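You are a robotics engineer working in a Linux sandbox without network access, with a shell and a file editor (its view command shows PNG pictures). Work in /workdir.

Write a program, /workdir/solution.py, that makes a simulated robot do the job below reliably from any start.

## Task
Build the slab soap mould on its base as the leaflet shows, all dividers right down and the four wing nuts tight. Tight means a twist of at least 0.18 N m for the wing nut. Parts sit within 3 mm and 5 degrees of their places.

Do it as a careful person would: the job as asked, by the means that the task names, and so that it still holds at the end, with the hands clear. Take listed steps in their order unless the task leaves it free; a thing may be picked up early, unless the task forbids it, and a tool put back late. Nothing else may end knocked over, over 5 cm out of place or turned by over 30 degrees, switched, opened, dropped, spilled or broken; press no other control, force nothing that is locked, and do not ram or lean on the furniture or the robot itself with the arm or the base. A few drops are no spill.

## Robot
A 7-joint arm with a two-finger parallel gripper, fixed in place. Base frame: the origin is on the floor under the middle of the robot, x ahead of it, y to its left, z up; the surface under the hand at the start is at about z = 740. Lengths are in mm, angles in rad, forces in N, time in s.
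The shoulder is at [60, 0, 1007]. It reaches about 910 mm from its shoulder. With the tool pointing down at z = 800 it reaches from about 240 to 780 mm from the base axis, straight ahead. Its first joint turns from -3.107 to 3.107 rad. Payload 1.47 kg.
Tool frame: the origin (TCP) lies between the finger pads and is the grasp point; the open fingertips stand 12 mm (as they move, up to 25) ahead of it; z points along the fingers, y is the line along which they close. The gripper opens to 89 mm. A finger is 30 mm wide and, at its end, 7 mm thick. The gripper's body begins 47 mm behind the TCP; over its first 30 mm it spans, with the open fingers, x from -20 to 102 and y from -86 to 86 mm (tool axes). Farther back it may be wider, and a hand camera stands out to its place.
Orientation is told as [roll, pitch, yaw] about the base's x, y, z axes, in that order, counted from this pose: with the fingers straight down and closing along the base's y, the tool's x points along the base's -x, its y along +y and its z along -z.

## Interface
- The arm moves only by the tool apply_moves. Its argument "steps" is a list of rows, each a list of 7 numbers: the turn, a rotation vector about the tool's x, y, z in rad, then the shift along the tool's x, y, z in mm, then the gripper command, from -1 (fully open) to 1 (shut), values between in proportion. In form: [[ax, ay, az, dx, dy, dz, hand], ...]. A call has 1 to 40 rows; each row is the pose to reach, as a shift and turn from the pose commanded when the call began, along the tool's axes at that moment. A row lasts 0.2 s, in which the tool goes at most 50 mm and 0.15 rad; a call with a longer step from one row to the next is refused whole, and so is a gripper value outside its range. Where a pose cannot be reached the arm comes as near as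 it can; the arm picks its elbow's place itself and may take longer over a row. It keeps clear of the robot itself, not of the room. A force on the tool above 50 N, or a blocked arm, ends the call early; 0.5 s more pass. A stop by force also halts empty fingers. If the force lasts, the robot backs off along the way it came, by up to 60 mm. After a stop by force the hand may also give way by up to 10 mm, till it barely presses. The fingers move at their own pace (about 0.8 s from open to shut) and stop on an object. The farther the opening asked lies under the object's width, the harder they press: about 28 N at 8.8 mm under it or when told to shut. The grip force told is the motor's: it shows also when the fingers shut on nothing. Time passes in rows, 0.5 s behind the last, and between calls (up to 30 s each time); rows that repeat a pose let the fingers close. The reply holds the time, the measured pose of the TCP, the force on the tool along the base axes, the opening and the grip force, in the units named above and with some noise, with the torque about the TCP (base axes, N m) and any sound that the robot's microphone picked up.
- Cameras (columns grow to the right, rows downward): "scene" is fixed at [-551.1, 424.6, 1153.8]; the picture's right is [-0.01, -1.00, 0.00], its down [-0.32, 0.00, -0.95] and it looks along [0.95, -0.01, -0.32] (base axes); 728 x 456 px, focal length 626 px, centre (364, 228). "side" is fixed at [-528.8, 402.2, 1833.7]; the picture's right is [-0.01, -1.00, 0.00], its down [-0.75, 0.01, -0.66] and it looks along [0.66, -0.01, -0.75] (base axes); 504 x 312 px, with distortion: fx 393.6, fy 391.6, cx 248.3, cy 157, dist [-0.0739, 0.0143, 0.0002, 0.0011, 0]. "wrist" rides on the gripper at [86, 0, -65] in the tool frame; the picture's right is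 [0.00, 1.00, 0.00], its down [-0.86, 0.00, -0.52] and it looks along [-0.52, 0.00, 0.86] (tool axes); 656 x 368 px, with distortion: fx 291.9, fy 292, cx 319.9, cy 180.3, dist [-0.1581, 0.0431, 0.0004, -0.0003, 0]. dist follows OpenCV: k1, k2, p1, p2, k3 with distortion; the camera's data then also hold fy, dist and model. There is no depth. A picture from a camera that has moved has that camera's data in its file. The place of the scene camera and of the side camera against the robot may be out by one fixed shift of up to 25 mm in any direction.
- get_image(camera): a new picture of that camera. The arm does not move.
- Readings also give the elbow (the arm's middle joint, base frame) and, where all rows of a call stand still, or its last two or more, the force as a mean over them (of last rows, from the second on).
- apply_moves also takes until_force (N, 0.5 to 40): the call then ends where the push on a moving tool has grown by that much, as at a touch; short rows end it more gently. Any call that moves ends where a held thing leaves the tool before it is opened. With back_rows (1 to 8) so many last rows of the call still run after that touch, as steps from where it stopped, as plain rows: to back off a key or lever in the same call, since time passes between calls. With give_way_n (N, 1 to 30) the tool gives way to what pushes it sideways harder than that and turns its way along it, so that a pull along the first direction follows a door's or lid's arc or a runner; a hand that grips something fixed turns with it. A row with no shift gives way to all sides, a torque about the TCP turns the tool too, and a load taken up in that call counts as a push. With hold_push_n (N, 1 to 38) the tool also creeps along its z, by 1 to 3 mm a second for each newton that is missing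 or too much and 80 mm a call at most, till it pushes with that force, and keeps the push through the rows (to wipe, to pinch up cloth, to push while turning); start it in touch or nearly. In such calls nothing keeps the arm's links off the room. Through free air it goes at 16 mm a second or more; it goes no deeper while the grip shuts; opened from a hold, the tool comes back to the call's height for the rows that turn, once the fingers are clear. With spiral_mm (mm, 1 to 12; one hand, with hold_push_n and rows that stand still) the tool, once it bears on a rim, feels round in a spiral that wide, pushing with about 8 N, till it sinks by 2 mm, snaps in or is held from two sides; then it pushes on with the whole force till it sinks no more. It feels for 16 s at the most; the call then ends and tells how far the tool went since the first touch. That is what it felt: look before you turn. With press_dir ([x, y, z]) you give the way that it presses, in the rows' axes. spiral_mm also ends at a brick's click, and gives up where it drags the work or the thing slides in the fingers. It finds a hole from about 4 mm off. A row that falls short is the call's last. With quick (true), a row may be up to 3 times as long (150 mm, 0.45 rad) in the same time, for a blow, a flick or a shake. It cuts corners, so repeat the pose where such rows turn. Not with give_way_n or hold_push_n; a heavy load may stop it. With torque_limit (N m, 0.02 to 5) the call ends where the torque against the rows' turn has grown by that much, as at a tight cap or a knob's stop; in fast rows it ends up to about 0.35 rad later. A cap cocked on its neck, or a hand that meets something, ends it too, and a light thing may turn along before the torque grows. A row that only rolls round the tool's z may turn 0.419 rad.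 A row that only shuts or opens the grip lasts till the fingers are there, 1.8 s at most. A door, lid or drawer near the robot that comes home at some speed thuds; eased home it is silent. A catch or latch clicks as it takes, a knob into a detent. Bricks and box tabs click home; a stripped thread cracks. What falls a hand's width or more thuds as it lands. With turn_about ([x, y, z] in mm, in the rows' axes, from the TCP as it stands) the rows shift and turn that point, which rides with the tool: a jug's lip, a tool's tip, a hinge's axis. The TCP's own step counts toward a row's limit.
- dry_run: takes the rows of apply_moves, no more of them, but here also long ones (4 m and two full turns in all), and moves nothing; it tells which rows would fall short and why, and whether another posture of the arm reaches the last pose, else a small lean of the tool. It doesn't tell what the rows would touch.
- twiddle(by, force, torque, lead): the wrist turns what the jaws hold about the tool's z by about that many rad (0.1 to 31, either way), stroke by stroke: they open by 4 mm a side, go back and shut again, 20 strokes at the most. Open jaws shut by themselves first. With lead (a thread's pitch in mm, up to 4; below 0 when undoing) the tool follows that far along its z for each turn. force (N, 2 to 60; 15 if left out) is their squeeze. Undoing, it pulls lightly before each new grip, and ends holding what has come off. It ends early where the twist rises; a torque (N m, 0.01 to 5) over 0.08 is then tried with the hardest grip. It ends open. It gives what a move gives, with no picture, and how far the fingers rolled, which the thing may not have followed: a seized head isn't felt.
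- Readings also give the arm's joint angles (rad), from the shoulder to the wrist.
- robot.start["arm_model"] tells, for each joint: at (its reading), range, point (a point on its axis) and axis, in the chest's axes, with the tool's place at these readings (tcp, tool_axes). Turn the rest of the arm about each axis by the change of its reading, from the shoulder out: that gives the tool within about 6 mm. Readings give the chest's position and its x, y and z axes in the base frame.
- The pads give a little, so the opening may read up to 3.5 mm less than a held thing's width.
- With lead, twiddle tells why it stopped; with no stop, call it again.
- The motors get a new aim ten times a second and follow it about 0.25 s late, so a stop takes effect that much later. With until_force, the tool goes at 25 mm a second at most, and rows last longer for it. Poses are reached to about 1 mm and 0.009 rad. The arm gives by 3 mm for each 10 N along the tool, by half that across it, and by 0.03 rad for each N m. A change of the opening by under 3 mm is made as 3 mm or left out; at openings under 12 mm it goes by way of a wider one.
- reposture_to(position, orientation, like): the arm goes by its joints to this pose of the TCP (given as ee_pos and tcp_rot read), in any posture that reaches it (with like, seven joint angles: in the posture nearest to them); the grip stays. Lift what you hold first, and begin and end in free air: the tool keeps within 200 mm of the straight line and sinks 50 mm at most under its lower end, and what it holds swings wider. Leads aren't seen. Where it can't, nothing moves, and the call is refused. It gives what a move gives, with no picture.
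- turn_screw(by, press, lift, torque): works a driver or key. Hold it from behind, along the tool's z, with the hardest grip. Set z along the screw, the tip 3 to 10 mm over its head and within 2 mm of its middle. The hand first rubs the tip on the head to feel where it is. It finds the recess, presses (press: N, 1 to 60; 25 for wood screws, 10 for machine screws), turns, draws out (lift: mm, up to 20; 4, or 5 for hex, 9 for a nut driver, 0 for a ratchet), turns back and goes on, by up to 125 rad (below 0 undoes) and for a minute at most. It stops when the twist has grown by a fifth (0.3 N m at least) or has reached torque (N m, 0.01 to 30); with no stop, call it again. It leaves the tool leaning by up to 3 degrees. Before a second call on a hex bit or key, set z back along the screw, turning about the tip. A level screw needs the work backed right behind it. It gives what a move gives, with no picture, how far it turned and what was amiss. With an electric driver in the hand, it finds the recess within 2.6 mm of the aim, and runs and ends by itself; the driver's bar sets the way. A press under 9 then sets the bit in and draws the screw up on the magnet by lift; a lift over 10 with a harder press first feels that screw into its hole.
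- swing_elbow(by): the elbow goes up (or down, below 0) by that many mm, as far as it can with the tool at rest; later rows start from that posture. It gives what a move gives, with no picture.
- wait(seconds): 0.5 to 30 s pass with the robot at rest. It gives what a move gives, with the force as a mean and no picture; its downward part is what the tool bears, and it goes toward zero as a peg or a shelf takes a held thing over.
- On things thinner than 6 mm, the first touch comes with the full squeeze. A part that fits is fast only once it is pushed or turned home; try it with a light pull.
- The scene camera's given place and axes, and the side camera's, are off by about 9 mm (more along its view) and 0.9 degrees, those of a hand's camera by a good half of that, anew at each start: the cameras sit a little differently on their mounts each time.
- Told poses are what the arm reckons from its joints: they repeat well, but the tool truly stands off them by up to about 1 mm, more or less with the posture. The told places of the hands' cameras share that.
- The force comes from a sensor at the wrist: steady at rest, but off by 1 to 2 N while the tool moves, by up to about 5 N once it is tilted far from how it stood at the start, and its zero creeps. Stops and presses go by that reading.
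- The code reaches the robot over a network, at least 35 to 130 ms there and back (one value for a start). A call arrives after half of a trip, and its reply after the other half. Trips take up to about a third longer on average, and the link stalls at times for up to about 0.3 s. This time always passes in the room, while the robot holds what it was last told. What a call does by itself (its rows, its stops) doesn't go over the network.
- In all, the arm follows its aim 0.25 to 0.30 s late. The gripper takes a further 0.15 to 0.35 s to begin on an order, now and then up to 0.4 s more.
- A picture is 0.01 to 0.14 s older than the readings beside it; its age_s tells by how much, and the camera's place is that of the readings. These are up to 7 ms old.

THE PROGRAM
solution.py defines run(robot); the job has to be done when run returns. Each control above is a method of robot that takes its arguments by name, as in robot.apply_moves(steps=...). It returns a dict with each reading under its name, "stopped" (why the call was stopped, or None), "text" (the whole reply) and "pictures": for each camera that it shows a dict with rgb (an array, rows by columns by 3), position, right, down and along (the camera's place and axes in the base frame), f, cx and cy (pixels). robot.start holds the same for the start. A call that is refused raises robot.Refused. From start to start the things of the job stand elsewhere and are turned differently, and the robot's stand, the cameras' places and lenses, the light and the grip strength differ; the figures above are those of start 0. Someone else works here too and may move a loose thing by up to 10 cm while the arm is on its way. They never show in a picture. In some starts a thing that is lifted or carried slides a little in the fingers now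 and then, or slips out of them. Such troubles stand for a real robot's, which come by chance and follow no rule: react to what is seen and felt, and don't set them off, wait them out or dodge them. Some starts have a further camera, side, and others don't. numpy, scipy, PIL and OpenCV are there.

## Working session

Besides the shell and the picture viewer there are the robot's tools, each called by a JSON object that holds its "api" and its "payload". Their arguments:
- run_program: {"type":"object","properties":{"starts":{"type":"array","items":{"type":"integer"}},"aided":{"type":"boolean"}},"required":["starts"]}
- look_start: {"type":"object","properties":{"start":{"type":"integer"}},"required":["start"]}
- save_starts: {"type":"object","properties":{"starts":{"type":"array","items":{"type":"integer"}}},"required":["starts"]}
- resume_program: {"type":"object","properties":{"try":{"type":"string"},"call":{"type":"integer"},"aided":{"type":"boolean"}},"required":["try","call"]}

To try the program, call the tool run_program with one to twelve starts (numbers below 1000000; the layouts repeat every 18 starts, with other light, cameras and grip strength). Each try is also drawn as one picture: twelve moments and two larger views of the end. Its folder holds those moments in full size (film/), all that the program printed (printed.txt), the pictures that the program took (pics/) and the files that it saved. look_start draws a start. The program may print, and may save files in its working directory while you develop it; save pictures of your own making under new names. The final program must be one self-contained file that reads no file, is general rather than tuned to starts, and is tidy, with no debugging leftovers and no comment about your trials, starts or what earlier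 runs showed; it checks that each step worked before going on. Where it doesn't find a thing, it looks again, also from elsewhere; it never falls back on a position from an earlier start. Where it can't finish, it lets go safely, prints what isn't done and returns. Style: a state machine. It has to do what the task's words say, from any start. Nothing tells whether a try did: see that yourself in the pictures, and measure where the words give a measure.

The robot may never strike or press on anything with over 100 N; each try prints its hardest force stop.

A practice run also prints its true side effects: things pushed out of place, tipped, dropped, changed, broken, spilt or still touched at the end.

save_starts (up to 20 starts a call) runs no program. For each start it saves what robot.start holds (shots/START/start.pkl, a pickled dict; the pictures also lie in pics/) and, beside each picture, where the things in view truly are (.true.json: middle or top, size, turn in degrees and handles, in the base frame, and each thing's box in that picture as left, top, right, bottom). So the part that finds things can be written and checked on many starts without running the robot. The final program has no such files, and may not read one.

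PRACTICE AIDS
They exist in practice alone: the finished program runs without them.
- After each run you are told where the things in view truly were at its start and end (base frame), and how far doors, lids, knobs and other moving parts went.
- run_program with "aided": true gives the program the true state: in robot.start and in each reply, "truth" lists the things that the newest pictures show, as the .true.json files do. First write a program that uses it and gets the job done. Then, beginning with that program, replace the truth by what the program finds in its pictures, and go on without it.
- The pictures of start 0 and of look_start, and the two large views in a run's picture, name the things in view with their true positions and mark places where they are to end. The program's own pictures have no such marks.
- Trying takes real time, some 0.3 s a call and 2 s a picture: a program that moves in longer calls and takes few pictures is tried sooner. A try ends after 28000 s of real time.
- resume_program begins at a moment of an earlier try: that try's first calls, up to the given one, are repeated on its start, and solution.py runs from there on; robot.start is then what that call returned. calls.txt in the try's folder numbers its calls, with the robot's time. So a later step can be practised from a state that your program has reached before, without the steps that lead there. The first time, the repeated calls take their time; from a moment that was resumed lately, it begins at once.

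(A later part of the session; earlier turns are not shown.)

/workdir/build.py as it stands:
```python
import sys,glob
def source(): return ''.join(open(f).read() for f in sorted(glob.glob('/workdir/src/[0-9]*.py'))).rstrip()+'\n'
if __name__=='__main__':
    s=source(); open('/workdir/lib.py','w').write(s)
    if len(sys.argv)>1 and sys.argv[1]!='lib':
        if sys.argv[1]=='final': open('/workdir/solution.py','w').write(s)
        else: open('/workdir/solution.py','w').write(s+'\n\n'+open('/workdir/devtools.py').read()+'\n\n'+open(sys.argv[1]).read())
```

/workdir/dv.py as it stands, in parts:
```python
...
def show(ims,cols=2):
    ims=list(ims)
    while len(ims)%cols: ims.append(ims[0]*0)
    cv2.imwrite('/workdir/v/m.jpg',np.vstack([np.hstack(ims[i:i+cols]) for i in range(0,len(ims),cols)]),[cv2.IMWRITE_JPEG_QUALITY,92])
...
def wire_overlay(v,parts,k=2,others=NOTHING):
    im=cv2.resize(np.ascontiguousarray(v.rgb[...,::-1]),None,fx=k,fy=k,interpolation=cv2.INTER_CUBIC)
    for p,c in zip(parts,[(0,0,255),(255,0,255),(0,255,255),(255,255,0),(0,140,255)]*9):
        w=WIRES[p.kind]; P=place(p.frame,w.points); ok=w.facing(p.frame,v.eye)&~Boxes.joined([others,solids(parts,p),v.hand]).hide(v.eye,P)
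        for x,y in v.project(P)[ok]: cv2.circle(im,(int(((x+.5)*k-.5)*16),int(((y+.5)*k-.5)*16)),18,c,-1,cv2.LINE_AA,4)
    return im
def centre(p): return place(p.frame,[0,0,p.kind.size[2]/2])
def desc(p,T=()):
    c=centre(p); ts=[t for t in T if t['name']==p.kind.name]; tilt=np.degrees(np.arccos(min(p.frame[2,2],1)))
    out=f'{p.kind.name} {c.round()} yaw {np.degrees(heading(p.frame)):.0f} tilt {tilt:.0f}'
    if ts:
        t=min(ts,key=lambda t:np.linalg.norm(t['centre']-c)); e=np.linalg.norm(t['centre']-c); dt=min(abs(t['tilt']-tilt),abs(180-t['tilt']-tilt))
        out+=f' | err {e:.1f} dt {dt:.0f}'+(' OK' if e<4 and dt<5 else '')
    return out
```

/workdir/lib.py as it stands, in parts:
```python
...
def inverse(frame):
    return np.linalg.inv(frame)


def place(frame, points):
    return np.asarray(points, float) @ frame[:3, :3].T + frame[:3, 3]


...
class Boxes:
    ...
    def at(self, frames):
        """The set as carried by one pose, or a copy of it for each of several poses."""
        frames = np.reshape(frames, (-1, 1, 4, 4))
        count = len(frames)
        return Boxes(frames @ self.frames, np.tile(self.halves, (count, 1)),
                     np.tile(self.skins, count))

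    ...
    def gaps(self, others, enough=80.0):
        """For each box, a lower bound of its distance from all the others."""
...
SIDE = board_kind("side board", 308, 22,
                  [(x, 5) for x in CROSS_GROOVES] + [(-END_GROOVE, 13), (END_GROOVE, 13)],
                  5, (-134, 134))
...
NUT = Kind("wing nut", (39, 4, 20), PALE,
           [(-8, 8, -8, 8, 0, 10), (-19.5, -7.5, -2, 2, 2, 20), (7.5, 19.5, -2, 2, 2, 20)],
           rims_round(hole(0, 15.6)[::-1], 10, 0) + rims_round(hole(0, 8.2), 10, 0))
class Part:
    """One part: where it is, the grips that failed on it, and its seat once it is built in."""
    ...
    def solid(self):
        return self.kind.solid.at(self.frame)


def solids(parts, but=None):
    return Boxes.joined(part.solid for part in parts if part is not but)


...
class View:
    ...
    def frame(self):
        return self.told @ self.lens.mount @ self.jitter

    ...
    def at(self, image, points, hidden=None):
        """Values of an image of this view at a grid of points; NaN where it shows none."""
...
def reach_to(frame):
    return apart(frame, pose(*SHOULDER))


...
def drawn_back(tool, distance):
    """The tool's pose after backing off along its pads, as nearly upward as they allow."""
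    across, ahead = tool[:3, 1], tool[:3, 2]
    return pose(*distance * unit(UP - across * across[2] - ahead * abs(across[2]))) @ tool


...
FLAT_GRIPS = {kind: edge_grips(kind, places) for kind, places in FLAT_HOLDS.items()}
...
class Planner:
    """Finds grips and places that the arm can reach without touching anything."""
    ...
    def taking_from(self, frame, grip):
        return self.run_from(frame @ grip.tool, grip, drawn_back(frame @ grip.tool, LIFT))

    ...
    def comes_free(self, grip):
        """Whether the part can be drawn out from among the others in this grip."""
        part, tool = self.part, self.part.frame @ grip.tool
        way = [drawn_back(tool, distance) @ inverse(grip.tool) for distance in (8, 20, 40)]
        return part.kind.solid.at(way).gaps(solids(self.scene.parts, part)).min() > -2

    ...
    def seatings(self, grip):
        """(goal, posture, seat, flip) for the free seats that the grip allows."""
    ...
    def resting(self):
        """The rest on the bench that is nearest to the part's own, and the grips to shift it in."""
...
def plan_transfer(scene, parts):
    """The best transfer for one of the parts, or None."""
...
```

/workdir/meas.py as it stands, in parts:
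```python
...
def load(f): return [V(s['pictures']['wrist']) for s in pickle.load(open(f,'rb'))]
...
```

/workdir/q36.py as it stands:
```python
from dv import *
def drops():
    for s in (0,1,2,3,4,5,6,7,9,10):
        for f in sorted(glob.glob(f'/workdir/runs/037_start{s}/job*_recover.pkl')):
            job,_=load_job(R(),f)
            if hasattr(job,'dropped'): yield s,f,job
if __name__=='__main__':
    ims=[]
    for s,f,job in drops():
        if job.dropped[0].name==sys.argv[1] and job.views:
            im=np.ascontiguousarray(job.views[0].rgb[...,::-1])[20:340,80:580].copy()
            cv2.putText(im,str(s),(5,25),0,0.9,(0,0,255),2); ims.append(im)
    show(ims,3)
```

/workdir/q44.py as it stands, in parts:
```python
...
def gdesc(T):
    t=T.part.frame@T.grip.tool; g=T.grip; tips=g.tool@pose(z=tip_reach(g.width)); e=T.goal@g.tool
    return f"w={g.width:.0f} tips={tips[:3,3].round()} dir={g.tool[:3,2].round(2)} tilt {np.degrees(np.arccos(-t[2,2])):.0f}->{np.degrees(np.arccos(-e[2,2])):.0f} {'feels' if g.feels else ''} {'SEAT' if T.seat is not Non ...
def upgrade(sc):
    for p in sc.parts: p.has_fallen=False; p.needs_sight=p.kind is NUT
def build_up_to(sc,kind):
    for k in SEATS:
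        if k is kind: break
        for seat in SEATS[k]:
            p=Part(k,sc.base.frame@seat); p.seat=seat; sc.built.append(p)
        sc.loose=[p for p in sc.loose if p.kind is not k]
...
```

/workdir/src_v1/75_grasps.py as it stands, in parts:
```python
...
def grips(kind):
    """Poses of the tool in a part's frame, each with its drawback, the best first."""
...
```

```bash
cd /workdir && cat > q45.py <<'E'
from q44 import *
import q44
def cases(starts):
  for s,f,job in drops():
    if s not in starts: continue
    kind,spot,ch,origin=job.dropped; sc=job.scene; V=job.views; upgrade(sc); q44.sc=sc
    T=[t for t in ch if t['name']==kind.name]
    c=f'fall/{s}_{kind.name[:4]}.npy'
    if not T or len(V)<3 or not os.path.exists(c): continue
    moved=[p for p in sc.loose if p.kind is not NUT and any(t['name']==p.kind.name and np.linalg.norm(t['centre']-centre(p))<8 for t in ch)]
    F=[Part(kind,x,True) for x in np.load(c)]
    sc.loose=[p for p in sc.loose if not(p in moved and p.kind is kind)]+F
    build_up_to(sc,kind)
    for p in F:
        if p.solid.gaps(solids(sc.built)).min()<-2: continue
        yield s,job,sc,p
def why(sc,p):
    P=Planner(sc,p); rest,fg=P.resting()
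    near=sorted((round(float(p.solid.gaps(q.solid).min())),q.kind.name) for q in sc.parts if q is not p)[:3]
    print('   near',near,'rack',round(float(p.solid.gaps(sc.rack).min())),'leaflet',round(float(p.solid.gaps(sc.leaflet).min())),'reach',round(reach_to(p.frame)),'bench',place(inverse(sc.bench),p.middle).round())
    for name,G in (('seat',P.grips),('shift',fg)):
        up=[g for g in G if (p.frame@g.tool)[2,2]<0.1]
        clear=[g for g in up if g.hand.at(p.frame@g.tool).gaps(P.obstacles).min()>=1]
        tk=[g for g in clear if P.taking_from(p.frame,g) is not None]
        fr=[g for g in tk if P.comes_free(g)]
        st=[g for g in fr if any(P.seatings(g))] if name=='seat' else ''
        print('  ',name,len(G),'up',len(up),'clear',len(clear),'take',len(tk),'free',len(fr),'seat',len(st))
if __name__=='__main__':
  for s,job,sc,p in cases(list(map(int,sys.argv[1:]))):
    t=time.time(); tr=plan_transfer(sc,[p]); t=time.time()-t
    print(s,desc(p),f'{t:.0f}s',gdesc(tr) if tr else 'NONE',flush=True)
    if not tr: why(sc,p)
E
python3 build.py lib; export OMP_NUM_THREADS=1; (python3 q45.py 0 1 2 3 4 > o1.txt 2>&1 &  python3 q45.py 5 6 7 9 10 > o2.txt 2>&1; wait); cat o1.txt o2.txt | cut -c1-220
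```

```text
0 long divider [607. 196. 779.] yaw 42 tilt 9 0s w=4 tips=[44.  0. 24.] dir=[ 0.  0. -1.] tilt 9->0  SEAT
0 long divider [630. 111. 751.] yaw -141 tilt 110 2s NONE
   near [(-4, 'wing nut'), (20, 'wing nut'), (37, 'long divider')] rack -1 leaflet 80 reach 568 bench [-17. 238.  11.]
   seat 146 up 10 clear 0 take 0 free 0 seat 0
   shift 80 up 40 clear 0 take 0 free 0 seat 0
0 cross divider [547. 204. 792.] yaw -136 tilt 0 0s w=4 tips=[ 0.  0. 40.] dir=[ 0.  0. -1.] tilt 0->0  SEAT
0 end board [141. 662. 746.] yaw -140 tilt 89 1s w=50 tips=[-60.  -4.  25.] dir=[ 0. -1. -0.] tilt 1->90  aside [-800.   18.    0.]
0 clamp bar [370. 181. 747.] yaw -43 tilt 0 0s w=40 tips=[0. 0. 2.] dir=[ 0.  0. -1.] tilt 0->0  SEAT
1 long divider [616. 173. 788.] yaw 44 tilt 31 1s NONE
   near [(-1, 'cross divider'), (0, 'long divider'), (31, 'cross divider')] rack -2 leaflet 80 reach 575 bench [-120.  274.   48.]
   seat 146 up 144 clear 0 take 0 free 0 seat 0
   shift 0 up 0 clear 0 take 0 free 0 seat 0
1 long divider [615. 153. 778.] yaw -135 tilt 8 1s NONE
   near [(0, 'long divider'), (26, 'cross divider'), (30, 'clamp bar')] rack -15 leaflet 80 reach 573 bench [-106.  259.   38.]
   seat 146 up 146 clear 0 take 0 free 0 seat 0
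   shift 0 up 0 clear 0 take 0 free 0 seat 0
1 side board [152. 532. 765.] yaw -135 tilt 1 0s w=22 tips=[ 0.  0. 12.] dir=[ 0.  0. -1.] tilt 1->0  SEAT
1 clamp bar [229. 248. 747.] yaw -50 tilt 0 0s w=40 tips=[0. 0. 2.] dir=[ 0.  0. -1.] tilt 0->0  SEAT
2 long divider [635. 104. 782.] yaw 38 tilt 45 2s NONE
   near [(1, 'long divider'), (7, 'wing nut'), (16, 'cross divider')] rack -3 leaflet 80 reach 595 bench [-108.  234.   42.]
   seat 146 up 142 clear 0 take 0 free 0 seat 0
   shift 80 up 40 clear 0 take 0 free 0 seat 0
2 long divider [648. 132. 779.] yaw -142 tilt 9 2s NONE
   near [(1, 'long divider'), (19, 'cross divider'), (32, 'wing nut')] rack -14 leaflet 59 reach 605 bench [-119.  264.   39.]
   seat 146 up 146 clear 4 take 4 free 0 seat 0
   shift 0 up 0 clear 0 take 0 free 0 seat 0
2 cross divider [589. 204. 780.] yaw -142 tilt 0 0s w=4 tips=[ 0.  0. 26.] dir=[ 0.  0. -1.] tilt 0->0  SEAT
2 side board [287. 430. 800.] yaw -118 tilt 19 2s NONE
   near [(-1, 'base'), (2, 'side board'), (3, 'clamp bar')] rack 80 leaflet 80 reach 488 bench [-585.  219.   60.]
   seat 194 up 194 clear 156 take 156 free 0 seat 0
   shift 194 up 194 clear 156 take 156 free 0 seat 0
3 long divider [571. 252. 794.] yaw 128 tilt 90 0s w=26 tips=[ 0.  6. 46.] dir=[-0.   -0.93 -0.36] tilt 21->69 feels SEAT
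3 side board [296. 458. 788.] yaw -102 tilt 0 0s w=22 tips=[ 0.  0. 12.] dir=[ 0.  0. -1.] tilt 0->0  SEAT
3 clamp bar [398. 209. 748.] yaw -0 tilt 0 0s w=40 tips=[-25.   0.   2.] dir=[ 0.  0. -1.] tilt 0->0  SEAT
4 long divider [658. 406. 802.] yaw -88 tilt 72 1s NONE
   near [(-5, 'cross divider'), (-4, 'cross divider'), (10, 'cross divider')] rack 26 leaflet -1 reach 695 bench [-254.  366.   62.]
   seat 146 up 136 clear 14 take 0 free 0 seat 0
   shift 80 up 40 clear 19 take 16 free 0 seat 0
4 end board [139. 627. 765.] yaw -136 tilt 1 0s w=12 tips=[ 0.  0. 12.] dir=[ 0.  0. -1.] tilt 1->0  SEAT
4 end board [248. 752. 765.] yaw -115 tilt 0 0s w=12 tips=[25.  0. 12.] dir=[-0.17  0.   -0.99] tilt 10->10  SEAT
4 clamp bar [421. 223. 756.] yaw -63 tilt 4 0s w=40 tips=[0. 0. 2.] dir=[ 0.  0. -1.] tilt 4->0  SEAT
5 long divider [ 432. -234.  781.] yaw 179 tilt 35 0s w=26 tips=[ 0.  6. 50.] dir=[-0. -0. -1.] tilt 35->0  SEAT
5 cross divider [ 536. -210.  792.] yaw 4 tilt 6 0s w=4 tips=[54.  0. 35.] dir=[ 0.  0. -1.] tilt 6->0  SEAT
5 side board [494. 253. 751.] yaw -175 tilt 89 3s NONE
   near [(9, 'base'), (28, 'clamp bar'), (37, 'side board')] rack 80 leaflet 55 reach 492 bench [-635.  258.   11.]
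   seat 194 up 194 clear 0 take 0 free 0 seat 0
   shift 120 up 60 clear 0 take 0 free 0 seat 0
5 clamp bar [303. 133. 747.] yaw 88 tilt 0 0s w=40 tips=[-50.   0.   2.] dir=[ 0.  0. -1.] tilt 0->0  SEAT
6 long divider [782. 402. 769.] yaw -126 tilt 90 2s NONE
   near [(1, 'cross divider'), (4, 'cross divider'), (11, 'cross divider')] rack 36 leaflet 56 reach 813 bench [-166.  451.   29.]
   seat 146 up 120 clear 8 take 0 free 0 seat 0
   shift 80 up 40 clear 34 take 0 free 0 seat 0
6 cross divider [623. 293. 779.] yaw -124 tilt 0 0s w=4 tips=[ 0.  0. 26.] dir=[ 0.  0. -1.] tilt 0->0  SEAT
6 cross divider [644. 279. 779.] yaw 56 tilt 2 0s w=4 tips=[ 0.  0. 26.] dir=[ 0.  0. -1.] tilt 2->0  SEAT
6 cross divider [706. 238. 779.] yaw 56 tilt 9 0s w=30 tips=[ 0.  8. 49.] dir=[-0.   -0.43 -0.9 ] tilt 17->26  SEAT
6 end board [ 98. 633. 745.] yaw -125 tilt 90 1s w=50 tips=[60.  4. 25.] dir=[ 0.  1. -0.] tilt 0->90  aside [-775.   18.    0.]
7 long divider [533. 222. 792.] yaw -3 tilt 75 0s w=26 tips=[-0. -8. 49.] dir=[ 0.    0.43 -0.9 ] tilt 52->26  SEAT
7 long divider [628. 261. 779.] yaw -133 tilt 8 1s NONE
   near [(1, 'long divider'), (27, 'cross divider'), (27, 'wing nut')] rack -14 leaflet 80 reach 624 bench [-76. 289.  39.]
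   seat 146 up 146 clear 58 take 5 free 0 seat 0
   shift 0 up 0 clear 0 take 0 free 0 seat 0
7 cross divider [549. 336. 779.] yaw -133 tilt 9 0s w=30 tips=[ 0.  6. 50.] dir=[ 0.  0. -1.] tilt 9->0  SEAT
7 cross divider [526. 358. 779.] yaw -133 tilt 9 0s w=30 tips=[ 0.  6. 50.] dir=[ 0.  0. -1.] tilt 9->0  SEAT
7 side board [173. 635. 752.] yaw -132 tilt 90 1s w=50 tips=[60. -3. 25.] dir=[-0.17 -0.99 -0.  ] tilt 10->90  aside [-175.   18.    0.]
9 long divider [639. 166. 766.] yaw -157 tilt 110 1s NONE
   near [(-3, 'cross divider'), (-1, 'long divider'), (29, 'cross divider')] rack 0 leaflet 80 reach 599 bench [-99. 284.  26.]
   seat 146 up 10 clear 0 take 0 free 0 seat 0
   shift 80 up 40 clear 0 take 0 free 0 seat 0
9 cross divider [620. 264. 779.] yaw -157 tilt 5 0s w=4 tips=[ 0.  0. 26.] dir=[ 0.  0. -1.] tilt 5->0  SEAT
9 cross divider [632. 236. 779.] yaw 23 tilt 8 0s w=4 tips=[ 0.  0. 40.] dir=[ 0.  0. -1.] tilt 8->0  SEAT
9 clamp bar [380. 127. 748.] yaw -46 tilt 1 0s w=40 tips=[-25.   0.   2.] dir=[ 0.  0. -1.] tilt 1->0  SEAT
10 cross divider [567. -89. 779.] yaw -169 tilt 8 0s w=4 tips=[54.  0. 35.] dir=[ 0.  0. -1.] tilt 8->0  SEAT
10 cross divider [561. -58. 780.] yaw -169 tilt 8 2s NONE
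   near [(0, 'cross divider'), (27, 'cross divider'), (39, 'base')] rack -13 leaflet 68 reach 503 bench [-222.  275.   40.]
   seat 120 up 120 clear 36 take 36 free 0 seat 0
   shift 0 up 0 clear 0 take 0 free 0 seat 0
10 end board [437. 493. 766.] yaw 179 tilt 0 0s w=12 tips=[ 0.  0. 12.] dir=[ 0.  0. -1.] tilt 0->0  SEAT
```

```bash
cd /workdir && python3 q36.py "long divider" && cat dv.py | head -60
```

```text
import sys,json,glob,os,re
exec(open('/workdir/lib.py').read()); exec(open('/workdir/devtools.py').read())
class R: n=0
def pic_of(run,call):
    """first wrist picture taken after the call"""
    calls=[int(l.split()[0]) for l in open(f'/workdir/runs/{run}/calls.txt') if 'get_image' in l]
    pics=sorted(f for f in glob.glob(f'/workdir/runs/{run}/pics/*.png') if not os.path.basename(f).startswith('000')); pics.sort(key=lambda f:int(os.path.basename(f).split('_')[0]))
    assert len(calls)==len(pics),(len(calls),len(pics))
    return next(p for c,p in zip(calls,pics) if c>call and 'wrist' in p)
def view_file(f,lens,opening=WIDEST):
    j=json.load(open(f[:-4]+'.json')); j['rgb']=cv2.imread(f)[...,::-1].copy(); v=View(j,lens); return View(j,lens,v.told@inverse(CAMERA_IN_TOOL),opening)
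def at(run,call,state='*'):
    job,_=load_job(R(),sorted(glob.glob(f'/workdir/runs/{run}/job{call:04d}_{state}.pkl'))[0])
    v=view_file(pic_of(run,call),job.arm.lens,max(job.arm.width,0))
    t=job.arm.tool; rel_=inverse(t)@v.told
    if job.held: job.held.frame=job.arm.tool@inverse(job.transfer.hold)
    v.tool=t; v.hand=finger_boxes(max(job.arm.width,0)).at(t).grown(2.5)
    return job,v
def overlay(v,parts,k=2,box=None,gain=1):
    im=cv2.resize(np.ascontiguousarray(v.rgb[...,::-1]),None,fx=k,fy=k,interpolation=cv2.INTER_CUBIC); im=np.uint8(np.clip(im*float(gain),0,255))
    for p in parts:
        P=place(p.frame,p.kind.points); ok=~Boxes.joined([solids(parts,p),v.hand]).hide(v.eye,P)
        for x,y in v.project(P)[ok]: cv2.circle(im,(int(((x+.5)*k-.5)*16),int(((y+.5)*k-.5)*16)),14,(0,0,255),-1,cv2.LINE_AA,4)
    if box: im=im[box[1]*k:box[3]*k,box[0]*k:box[2]*k]
    return im
def show(ims,cols=2):
    ims=list(ims)
    while len(ims)%cols: ims.append(ims[0]*0)
    cv2.imwrite('/workdir/v/m.jpg',np.vstack([np.hstack(ims[i:i+cols]) for i in range(0,len(ims),cols)]),[cv2.IMWRITE_JPEG_QUALITY,92])
def survey_views(run,a,b,lens):
    calls=[int(l.split()[0]) for l in open(f'/workdir/runs/{run}/calls.txt') if 'get_image' in l]
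    pics=sorted((f for f in glob.glob(f'/workdir/runs/{run}/pics/*.png') if not os.path.basename(f).startswith('000')),key=lambda f:int(os.path.basename(f).split('_')[0]))
    return [view_file(p,lens) for c,p in zip(calls,pics) if a<c<=b and 'wrist' in p]
def wire_overlay(v,parts,k=2,others=NOTHING):
    im=cv2.resize(np.ascontiguousarray(v.rgb[...,::-1]),None,fx=k,fy=k,interpolation=cv2.INTER_CUBIC)
    for p,c in zip(parts,[(0,0,255),(255,0,255),(0,255,255),(255,255,0),(0,140,255)]*9):
        w=WIRES[p.kind]; P=place(p.frame,w.points); ok=w.facing(p.frame,v.eye)&~Boxes.joined([others,solids(parts,p),v.hand]).hide(v.eye,P)
        for x,y in v.project(P)[ok]: cv2.circle(im,(int(((x+.5)*k-.5)*16),int(((y+.5)*k-.5)*16)),18,c,-1,cv2.LINE_AA,4)
    return im
def centre(p): return place(p.frame,[0,0,p.kind.size[2]/2])
def desc(p,T=()):
    c=centre(p); ts=[t for t in T if t['name']==p.kind.name]; tilt=np.degrees(np.arccos(min(p.frame[2,2],1)))
    out=f'{p.kind.name} {c.round()} yaw {np.degrees(heading(p.frame)):.0f} tilt {tilt:.0f}'
    if ts:
        t=min(ts,key=lambda t:np.linalg.norm(t['centre']-c)); e=np.linalg.norm(t['centre']-c); dt=min(abs(t['tilt']-tilt),abs(180-t['tilt']-tilt))
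        out+=f' | err {e:.1f} dt {dt:.0f}'+(' OK' if e<4 and dt<5 else '')
    return out
```

View /workdir/v/m.jpg

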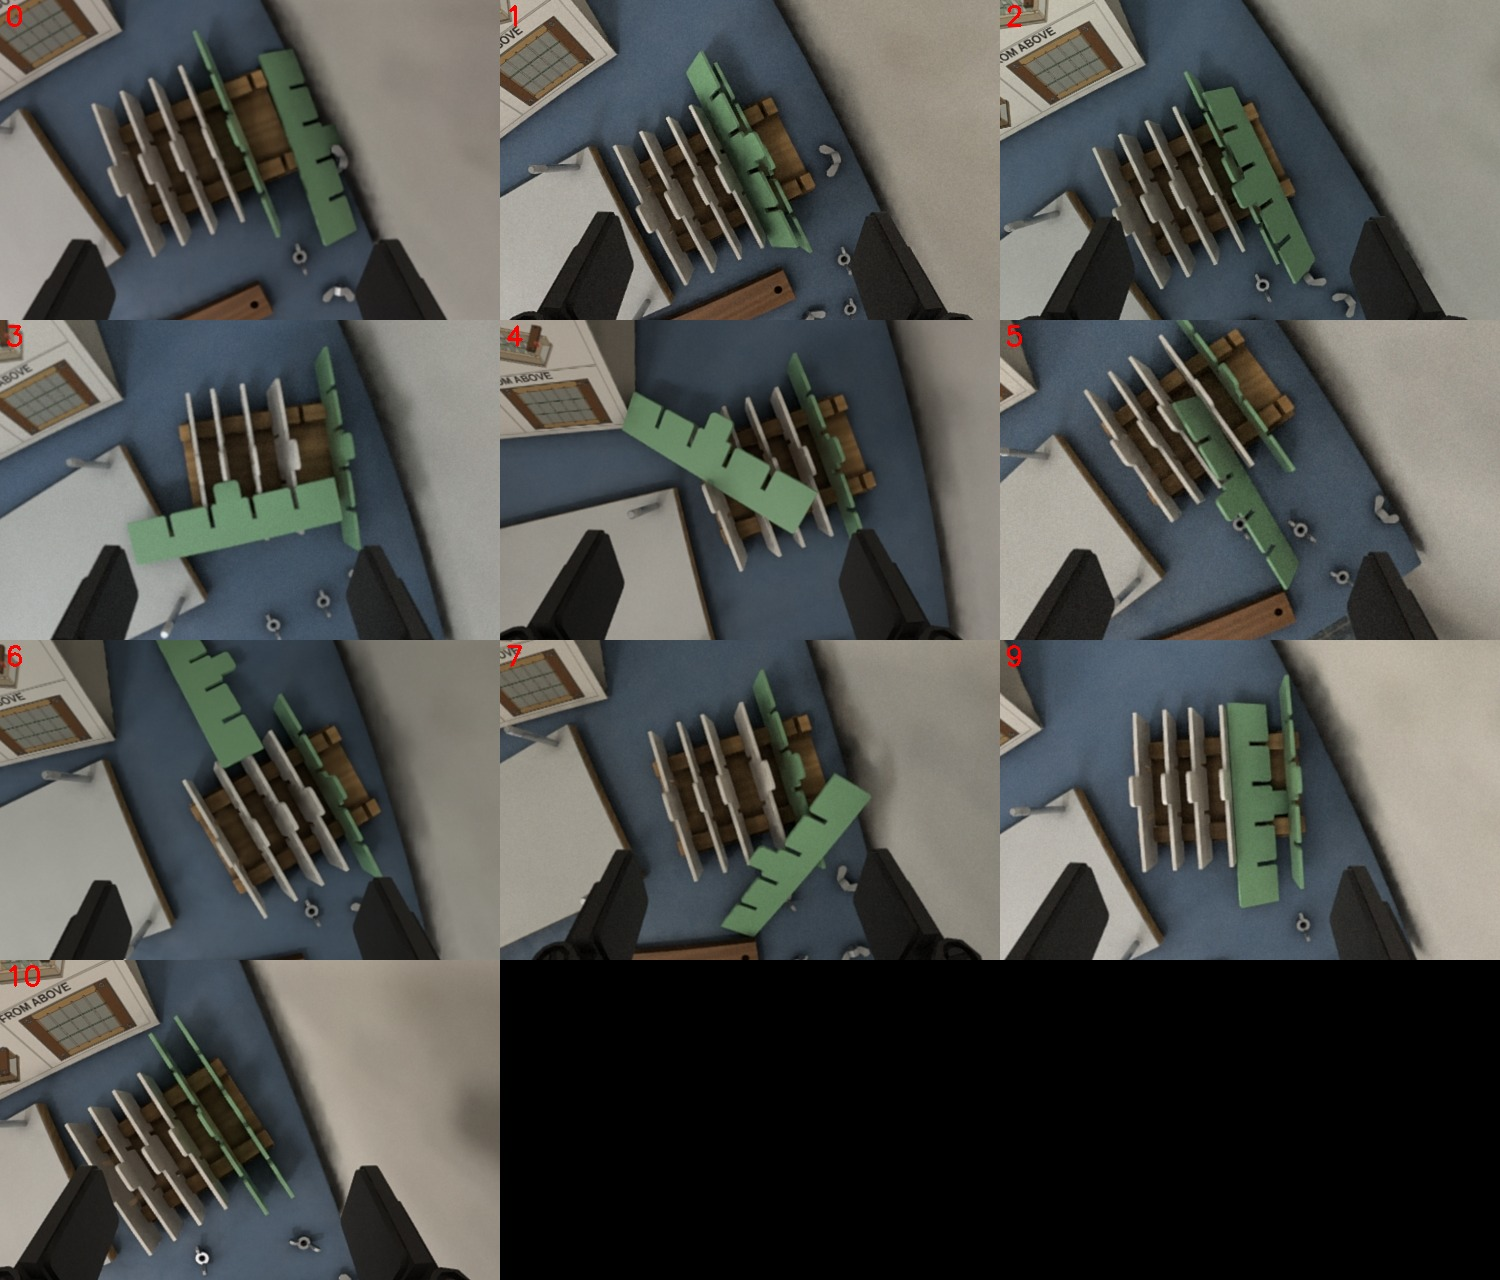

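```bash
cd /workdir && cat > q46.py <<'E'
from q45 import *
for s,job,sc,p in cases([2,5]):
    if p.kind is not SIDE: continue
    P=Planner(sc,p); print(p.frame.round(2))
    g=P.grips[0] if s==2 else FLAT_GRIPS[SIDE][0]
    tool=p.frame@g.tool
    for d in (0,8,20,40):
        b=p.kind.solid.at(drawn_back(tool,d)@inverse(g.tool))
        print(d,[(q.kind.name,round(float(b.gaps(q.solid).min()),1)) for q in sc.parts if q is not p and b.gaps(q.solid).min()<10])
    ims=[wire_overlay(v,[p],k=1) for v in job.views[:2]]
    if s==2: A=ims
show(A+ims,2)
E
python3 q46.py; grep -n "WALL_GAP\|BENCH_DEPTH =\|BENCH_SPAN =" src/*.py | head; sed -n 1,103p src/20_kinematics.py
```

```text
[[ -0.46   0.86   0.23 280.85]
 [ -0.88  -0.42  -0.22 435.42]
 [ -0.09  -0.3    0.95 775.89]
 [  0.     0.     0.     1.  ]]
0 [('base', -1.3), ('side board', 1.5), ('clamp bar', 2.9)]
8 [('base', -3.7), ('side board', 7.3)]
20 [('base', -5.4)]
40 [('base', -5.4)]
[[ -1.     0.    -0.09 496.2 ]
 [ -0.09  -0.01   1.   228.52]
 [  0.     1.     0.01 750.84]
 [  0.     0.     0.     1.  ]]
0 [('base', 9.1)]
8 [('base', 9.1)]
20 [('base', 9.1)]
40 []
src/50_finding.py:3:BENCH_DEPTH = 700.0
src/50_finding.py:4:BENCH_SPAN = 1100.0
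src/50_finding.py:6:WALL_GAP = 18.0
src/70_scene.py:106:        room = Boxes.spanning((WALL_GAP, 500, -1500, 1200, -800, 1500),
# ---------------------------------------------------------------- the arm's build

FINGERS_DOWN = pose(pitch=math.pi)
CAMERA_IN_TOOL = np.array([[0, -0.8562, -0.5166, 86.3], [1, 0, 0, 0],
                           [0, -0.5166, 0.8562, -65.4], [0, 0, 0, 1.0]])
WIDEST = 88.8
JOINT_STEPS = np.array([[60, 0, 1007], [0, 0, 0], [0, 0, 293], [52.5, 0, 0],
                        [-77.5, 0, 342.5], [0, 0, 0], [-76, 0, 97]], float)
TOOL_ON_FLANGE = pose(z=149.8, yaw=math.pi)
SHOULDER = JOINT_STEPS[0]
LOWEST = np.array([-3.054, -2.024, -3.054, -0.052, -3.054, -1.658, -3.054])
HIGHEST = np.array([3.054, 2.059, 3.054, 3.159, 3.054, 3.106, 3.054])
SWINGS = (0.0, -0.35, 0.35, -0.8, 0.8)
# Balls that cover the links: link, middle in that link's frame, radius.
LINK_BALLS = [(2, (0, 0, -140), 70), (2, (10, 0, -60), 70), (3, (0, 0, 0), 92),
              (3, (-60, 0, 70), 70), (4, (0, 0, -200), 55), (4, (0, 0, -140), 55),
              (4, (0, 0, -75), 64), (5, (0, 0, 0), 72), (6, (0, 0, -95), 56),
              (6, (0, 0, -45), 50), (6, (0, 0, 5), 46)]


def links(joints):
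    """Poses of the seven links and of the tool for each row of joint angles."""
    joints = np.atleast_2d(joints)
    out = np.empty((len(joints), 8, 4, 4))
    frame = np.eye(4)
    for k in range(7):
        step = np.tile(np.eye(4), (len(joints), 1, 1))
        a, b = (2, 0) if k % 2 else (0, 1)
        step[:, a, a] = step[:, b, b] = np.cos(joints[:, k])
        step[:, b, a] = np.sin(joints[:, k])
        step[:, a, b] = -step[:, b, a]
        step[:, :3, 3] = JOINT_STEPS[k]
        out[:, k] = frame = frame @ step
    out[:, 7] = frame @ TOOL_ON_FLANGE
    return out


def solve_joints(tools, joints, rounds=25):
    """Joint angles for the tool poses, keeping the third joint; and which rows got there."""
    joints = np.array(joints, float)
    for _ in range(rounds):
        chain = links(joints)
        miss = np.c_[(tools[:, :3, 3] - chain[:, 7, :3, 3]) / 300,
                     spin_of(tools[:, :3, :3] @ chain[:, 7, :3, :3].transpose(0, 2, 1))]
        axes = np.stack([chain[:, k, :3, 1 if k % 2 else 2] for k in range(7)], 1)
        arms = (chain[:, 7:, :3, 3] - chain[:, :7, :3, 3]) / 300
        slopes = np.concatenate([np.cross(axes, arms), axes], 2)
        slopes[:, 2] = 0
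        normal = slopes @ slopes.transpose(0, 2, 1) + 1e-4 * np.eye(7)
        change = np.linalg.solve(normal, slopes @ miss[..., None])[..., 0]
        joints += change / np.maximum(1, abs(change).max(1, keepdims=True) / 0.4)
        joints[:, 3] = np.maximum(joints[:, 3], 0.5)
    joints[:, 4::2] = wrap(joints[:, 4::2])
    inside = (joints > LOWEST + 0.12) & (joints < HIGHEST - 0.12)
    return joints, inside.all(1) & (np.linalg.norm(miss, axis=1) < 1e-3) & (joints[:, 3] > 0.6)


def postures(tools, swing):
    """Elbow-up joint angles for the tool poses with the third joint at swing."""
    tools = np.reshape(tools, (-1, 4, 4))
    wrist = tools[:, :3, 3] - 247 * tools[:, :3, 2] - SHOULDER
    bearing = np.arctan2(wrist[:, 1], wrist[:, 0])
    seed = np.tile([0, 0.3, 0, 1.6, 0, 1.2, 0.0], (len(tools), 1))
    seed[:, 2] = swing
    seed[:, 0] = bearing - 0.7 * seed[:, 2]
    seed[:, 6] = bearing - np.arctan2(tools[:, 1, 1], tools[:, 0, 1]) - math.pi / 2
    return solve_joints(tools, seed)


def tip_reach(opening):
    """How far the fingertips stand ahead of the TCP."""
    return math.sqrt(55 ** 2 - (35.5 - (WIDEST - opening) / 2) ** 2) - 30.0


def finger_boxes(opening):
    tip, half = tip_reach(opening), opening / 2
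    spans = []
    for side in (-1, 1):
        spans += [(-15, 15, side * half, side * (half + 6.5), tip - 11, tip),
                  (-15, 15, side * half, side * (half + 12.5), tip - 45, tip - 11),
                  (-15, 15, side * half, side * (half + 28), tip - 65, tip - 45)]
    return Boxes.spanning(*spans)


def hand_boxes(opening):
    wide = 50 + 36 * opening / WIDEST
    body = Boxes.spanning((-20, 20, -wide, wide, -90, -40), (-36, 36, -50, 50, -140, -50),
                          (-54, -36, -25, 25, -120, -78), (68, 110, -22, 22, -102, -58),
                          (30, 80, -12, 12, -135, -85))
    return Boxes.joined([finger_boxes(opening), body])


def clearance(joints, hand, obstacles):
    """Least gap between the arm, with the given boxes on its tool, and the obstacles."""
    chain = links(joints)
    count = len(chain)
    balls = np.stack([chain[:, link] @ pose(*middle) for link, middle, _ in LINK_BALLS], 1)
    radii = np.tile([ball[2] for ball in LINK_BALLS], count)
    arm = Boxes(balls, np.zeros((len(radii), 3)), radii)
    return np.minimum(arm.gaps(obstacles).reshape(count, -1).min(1),
                      hand.at(chain[:, 7]).gaps(obstacles).reshape(count, -1).min(1))
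```

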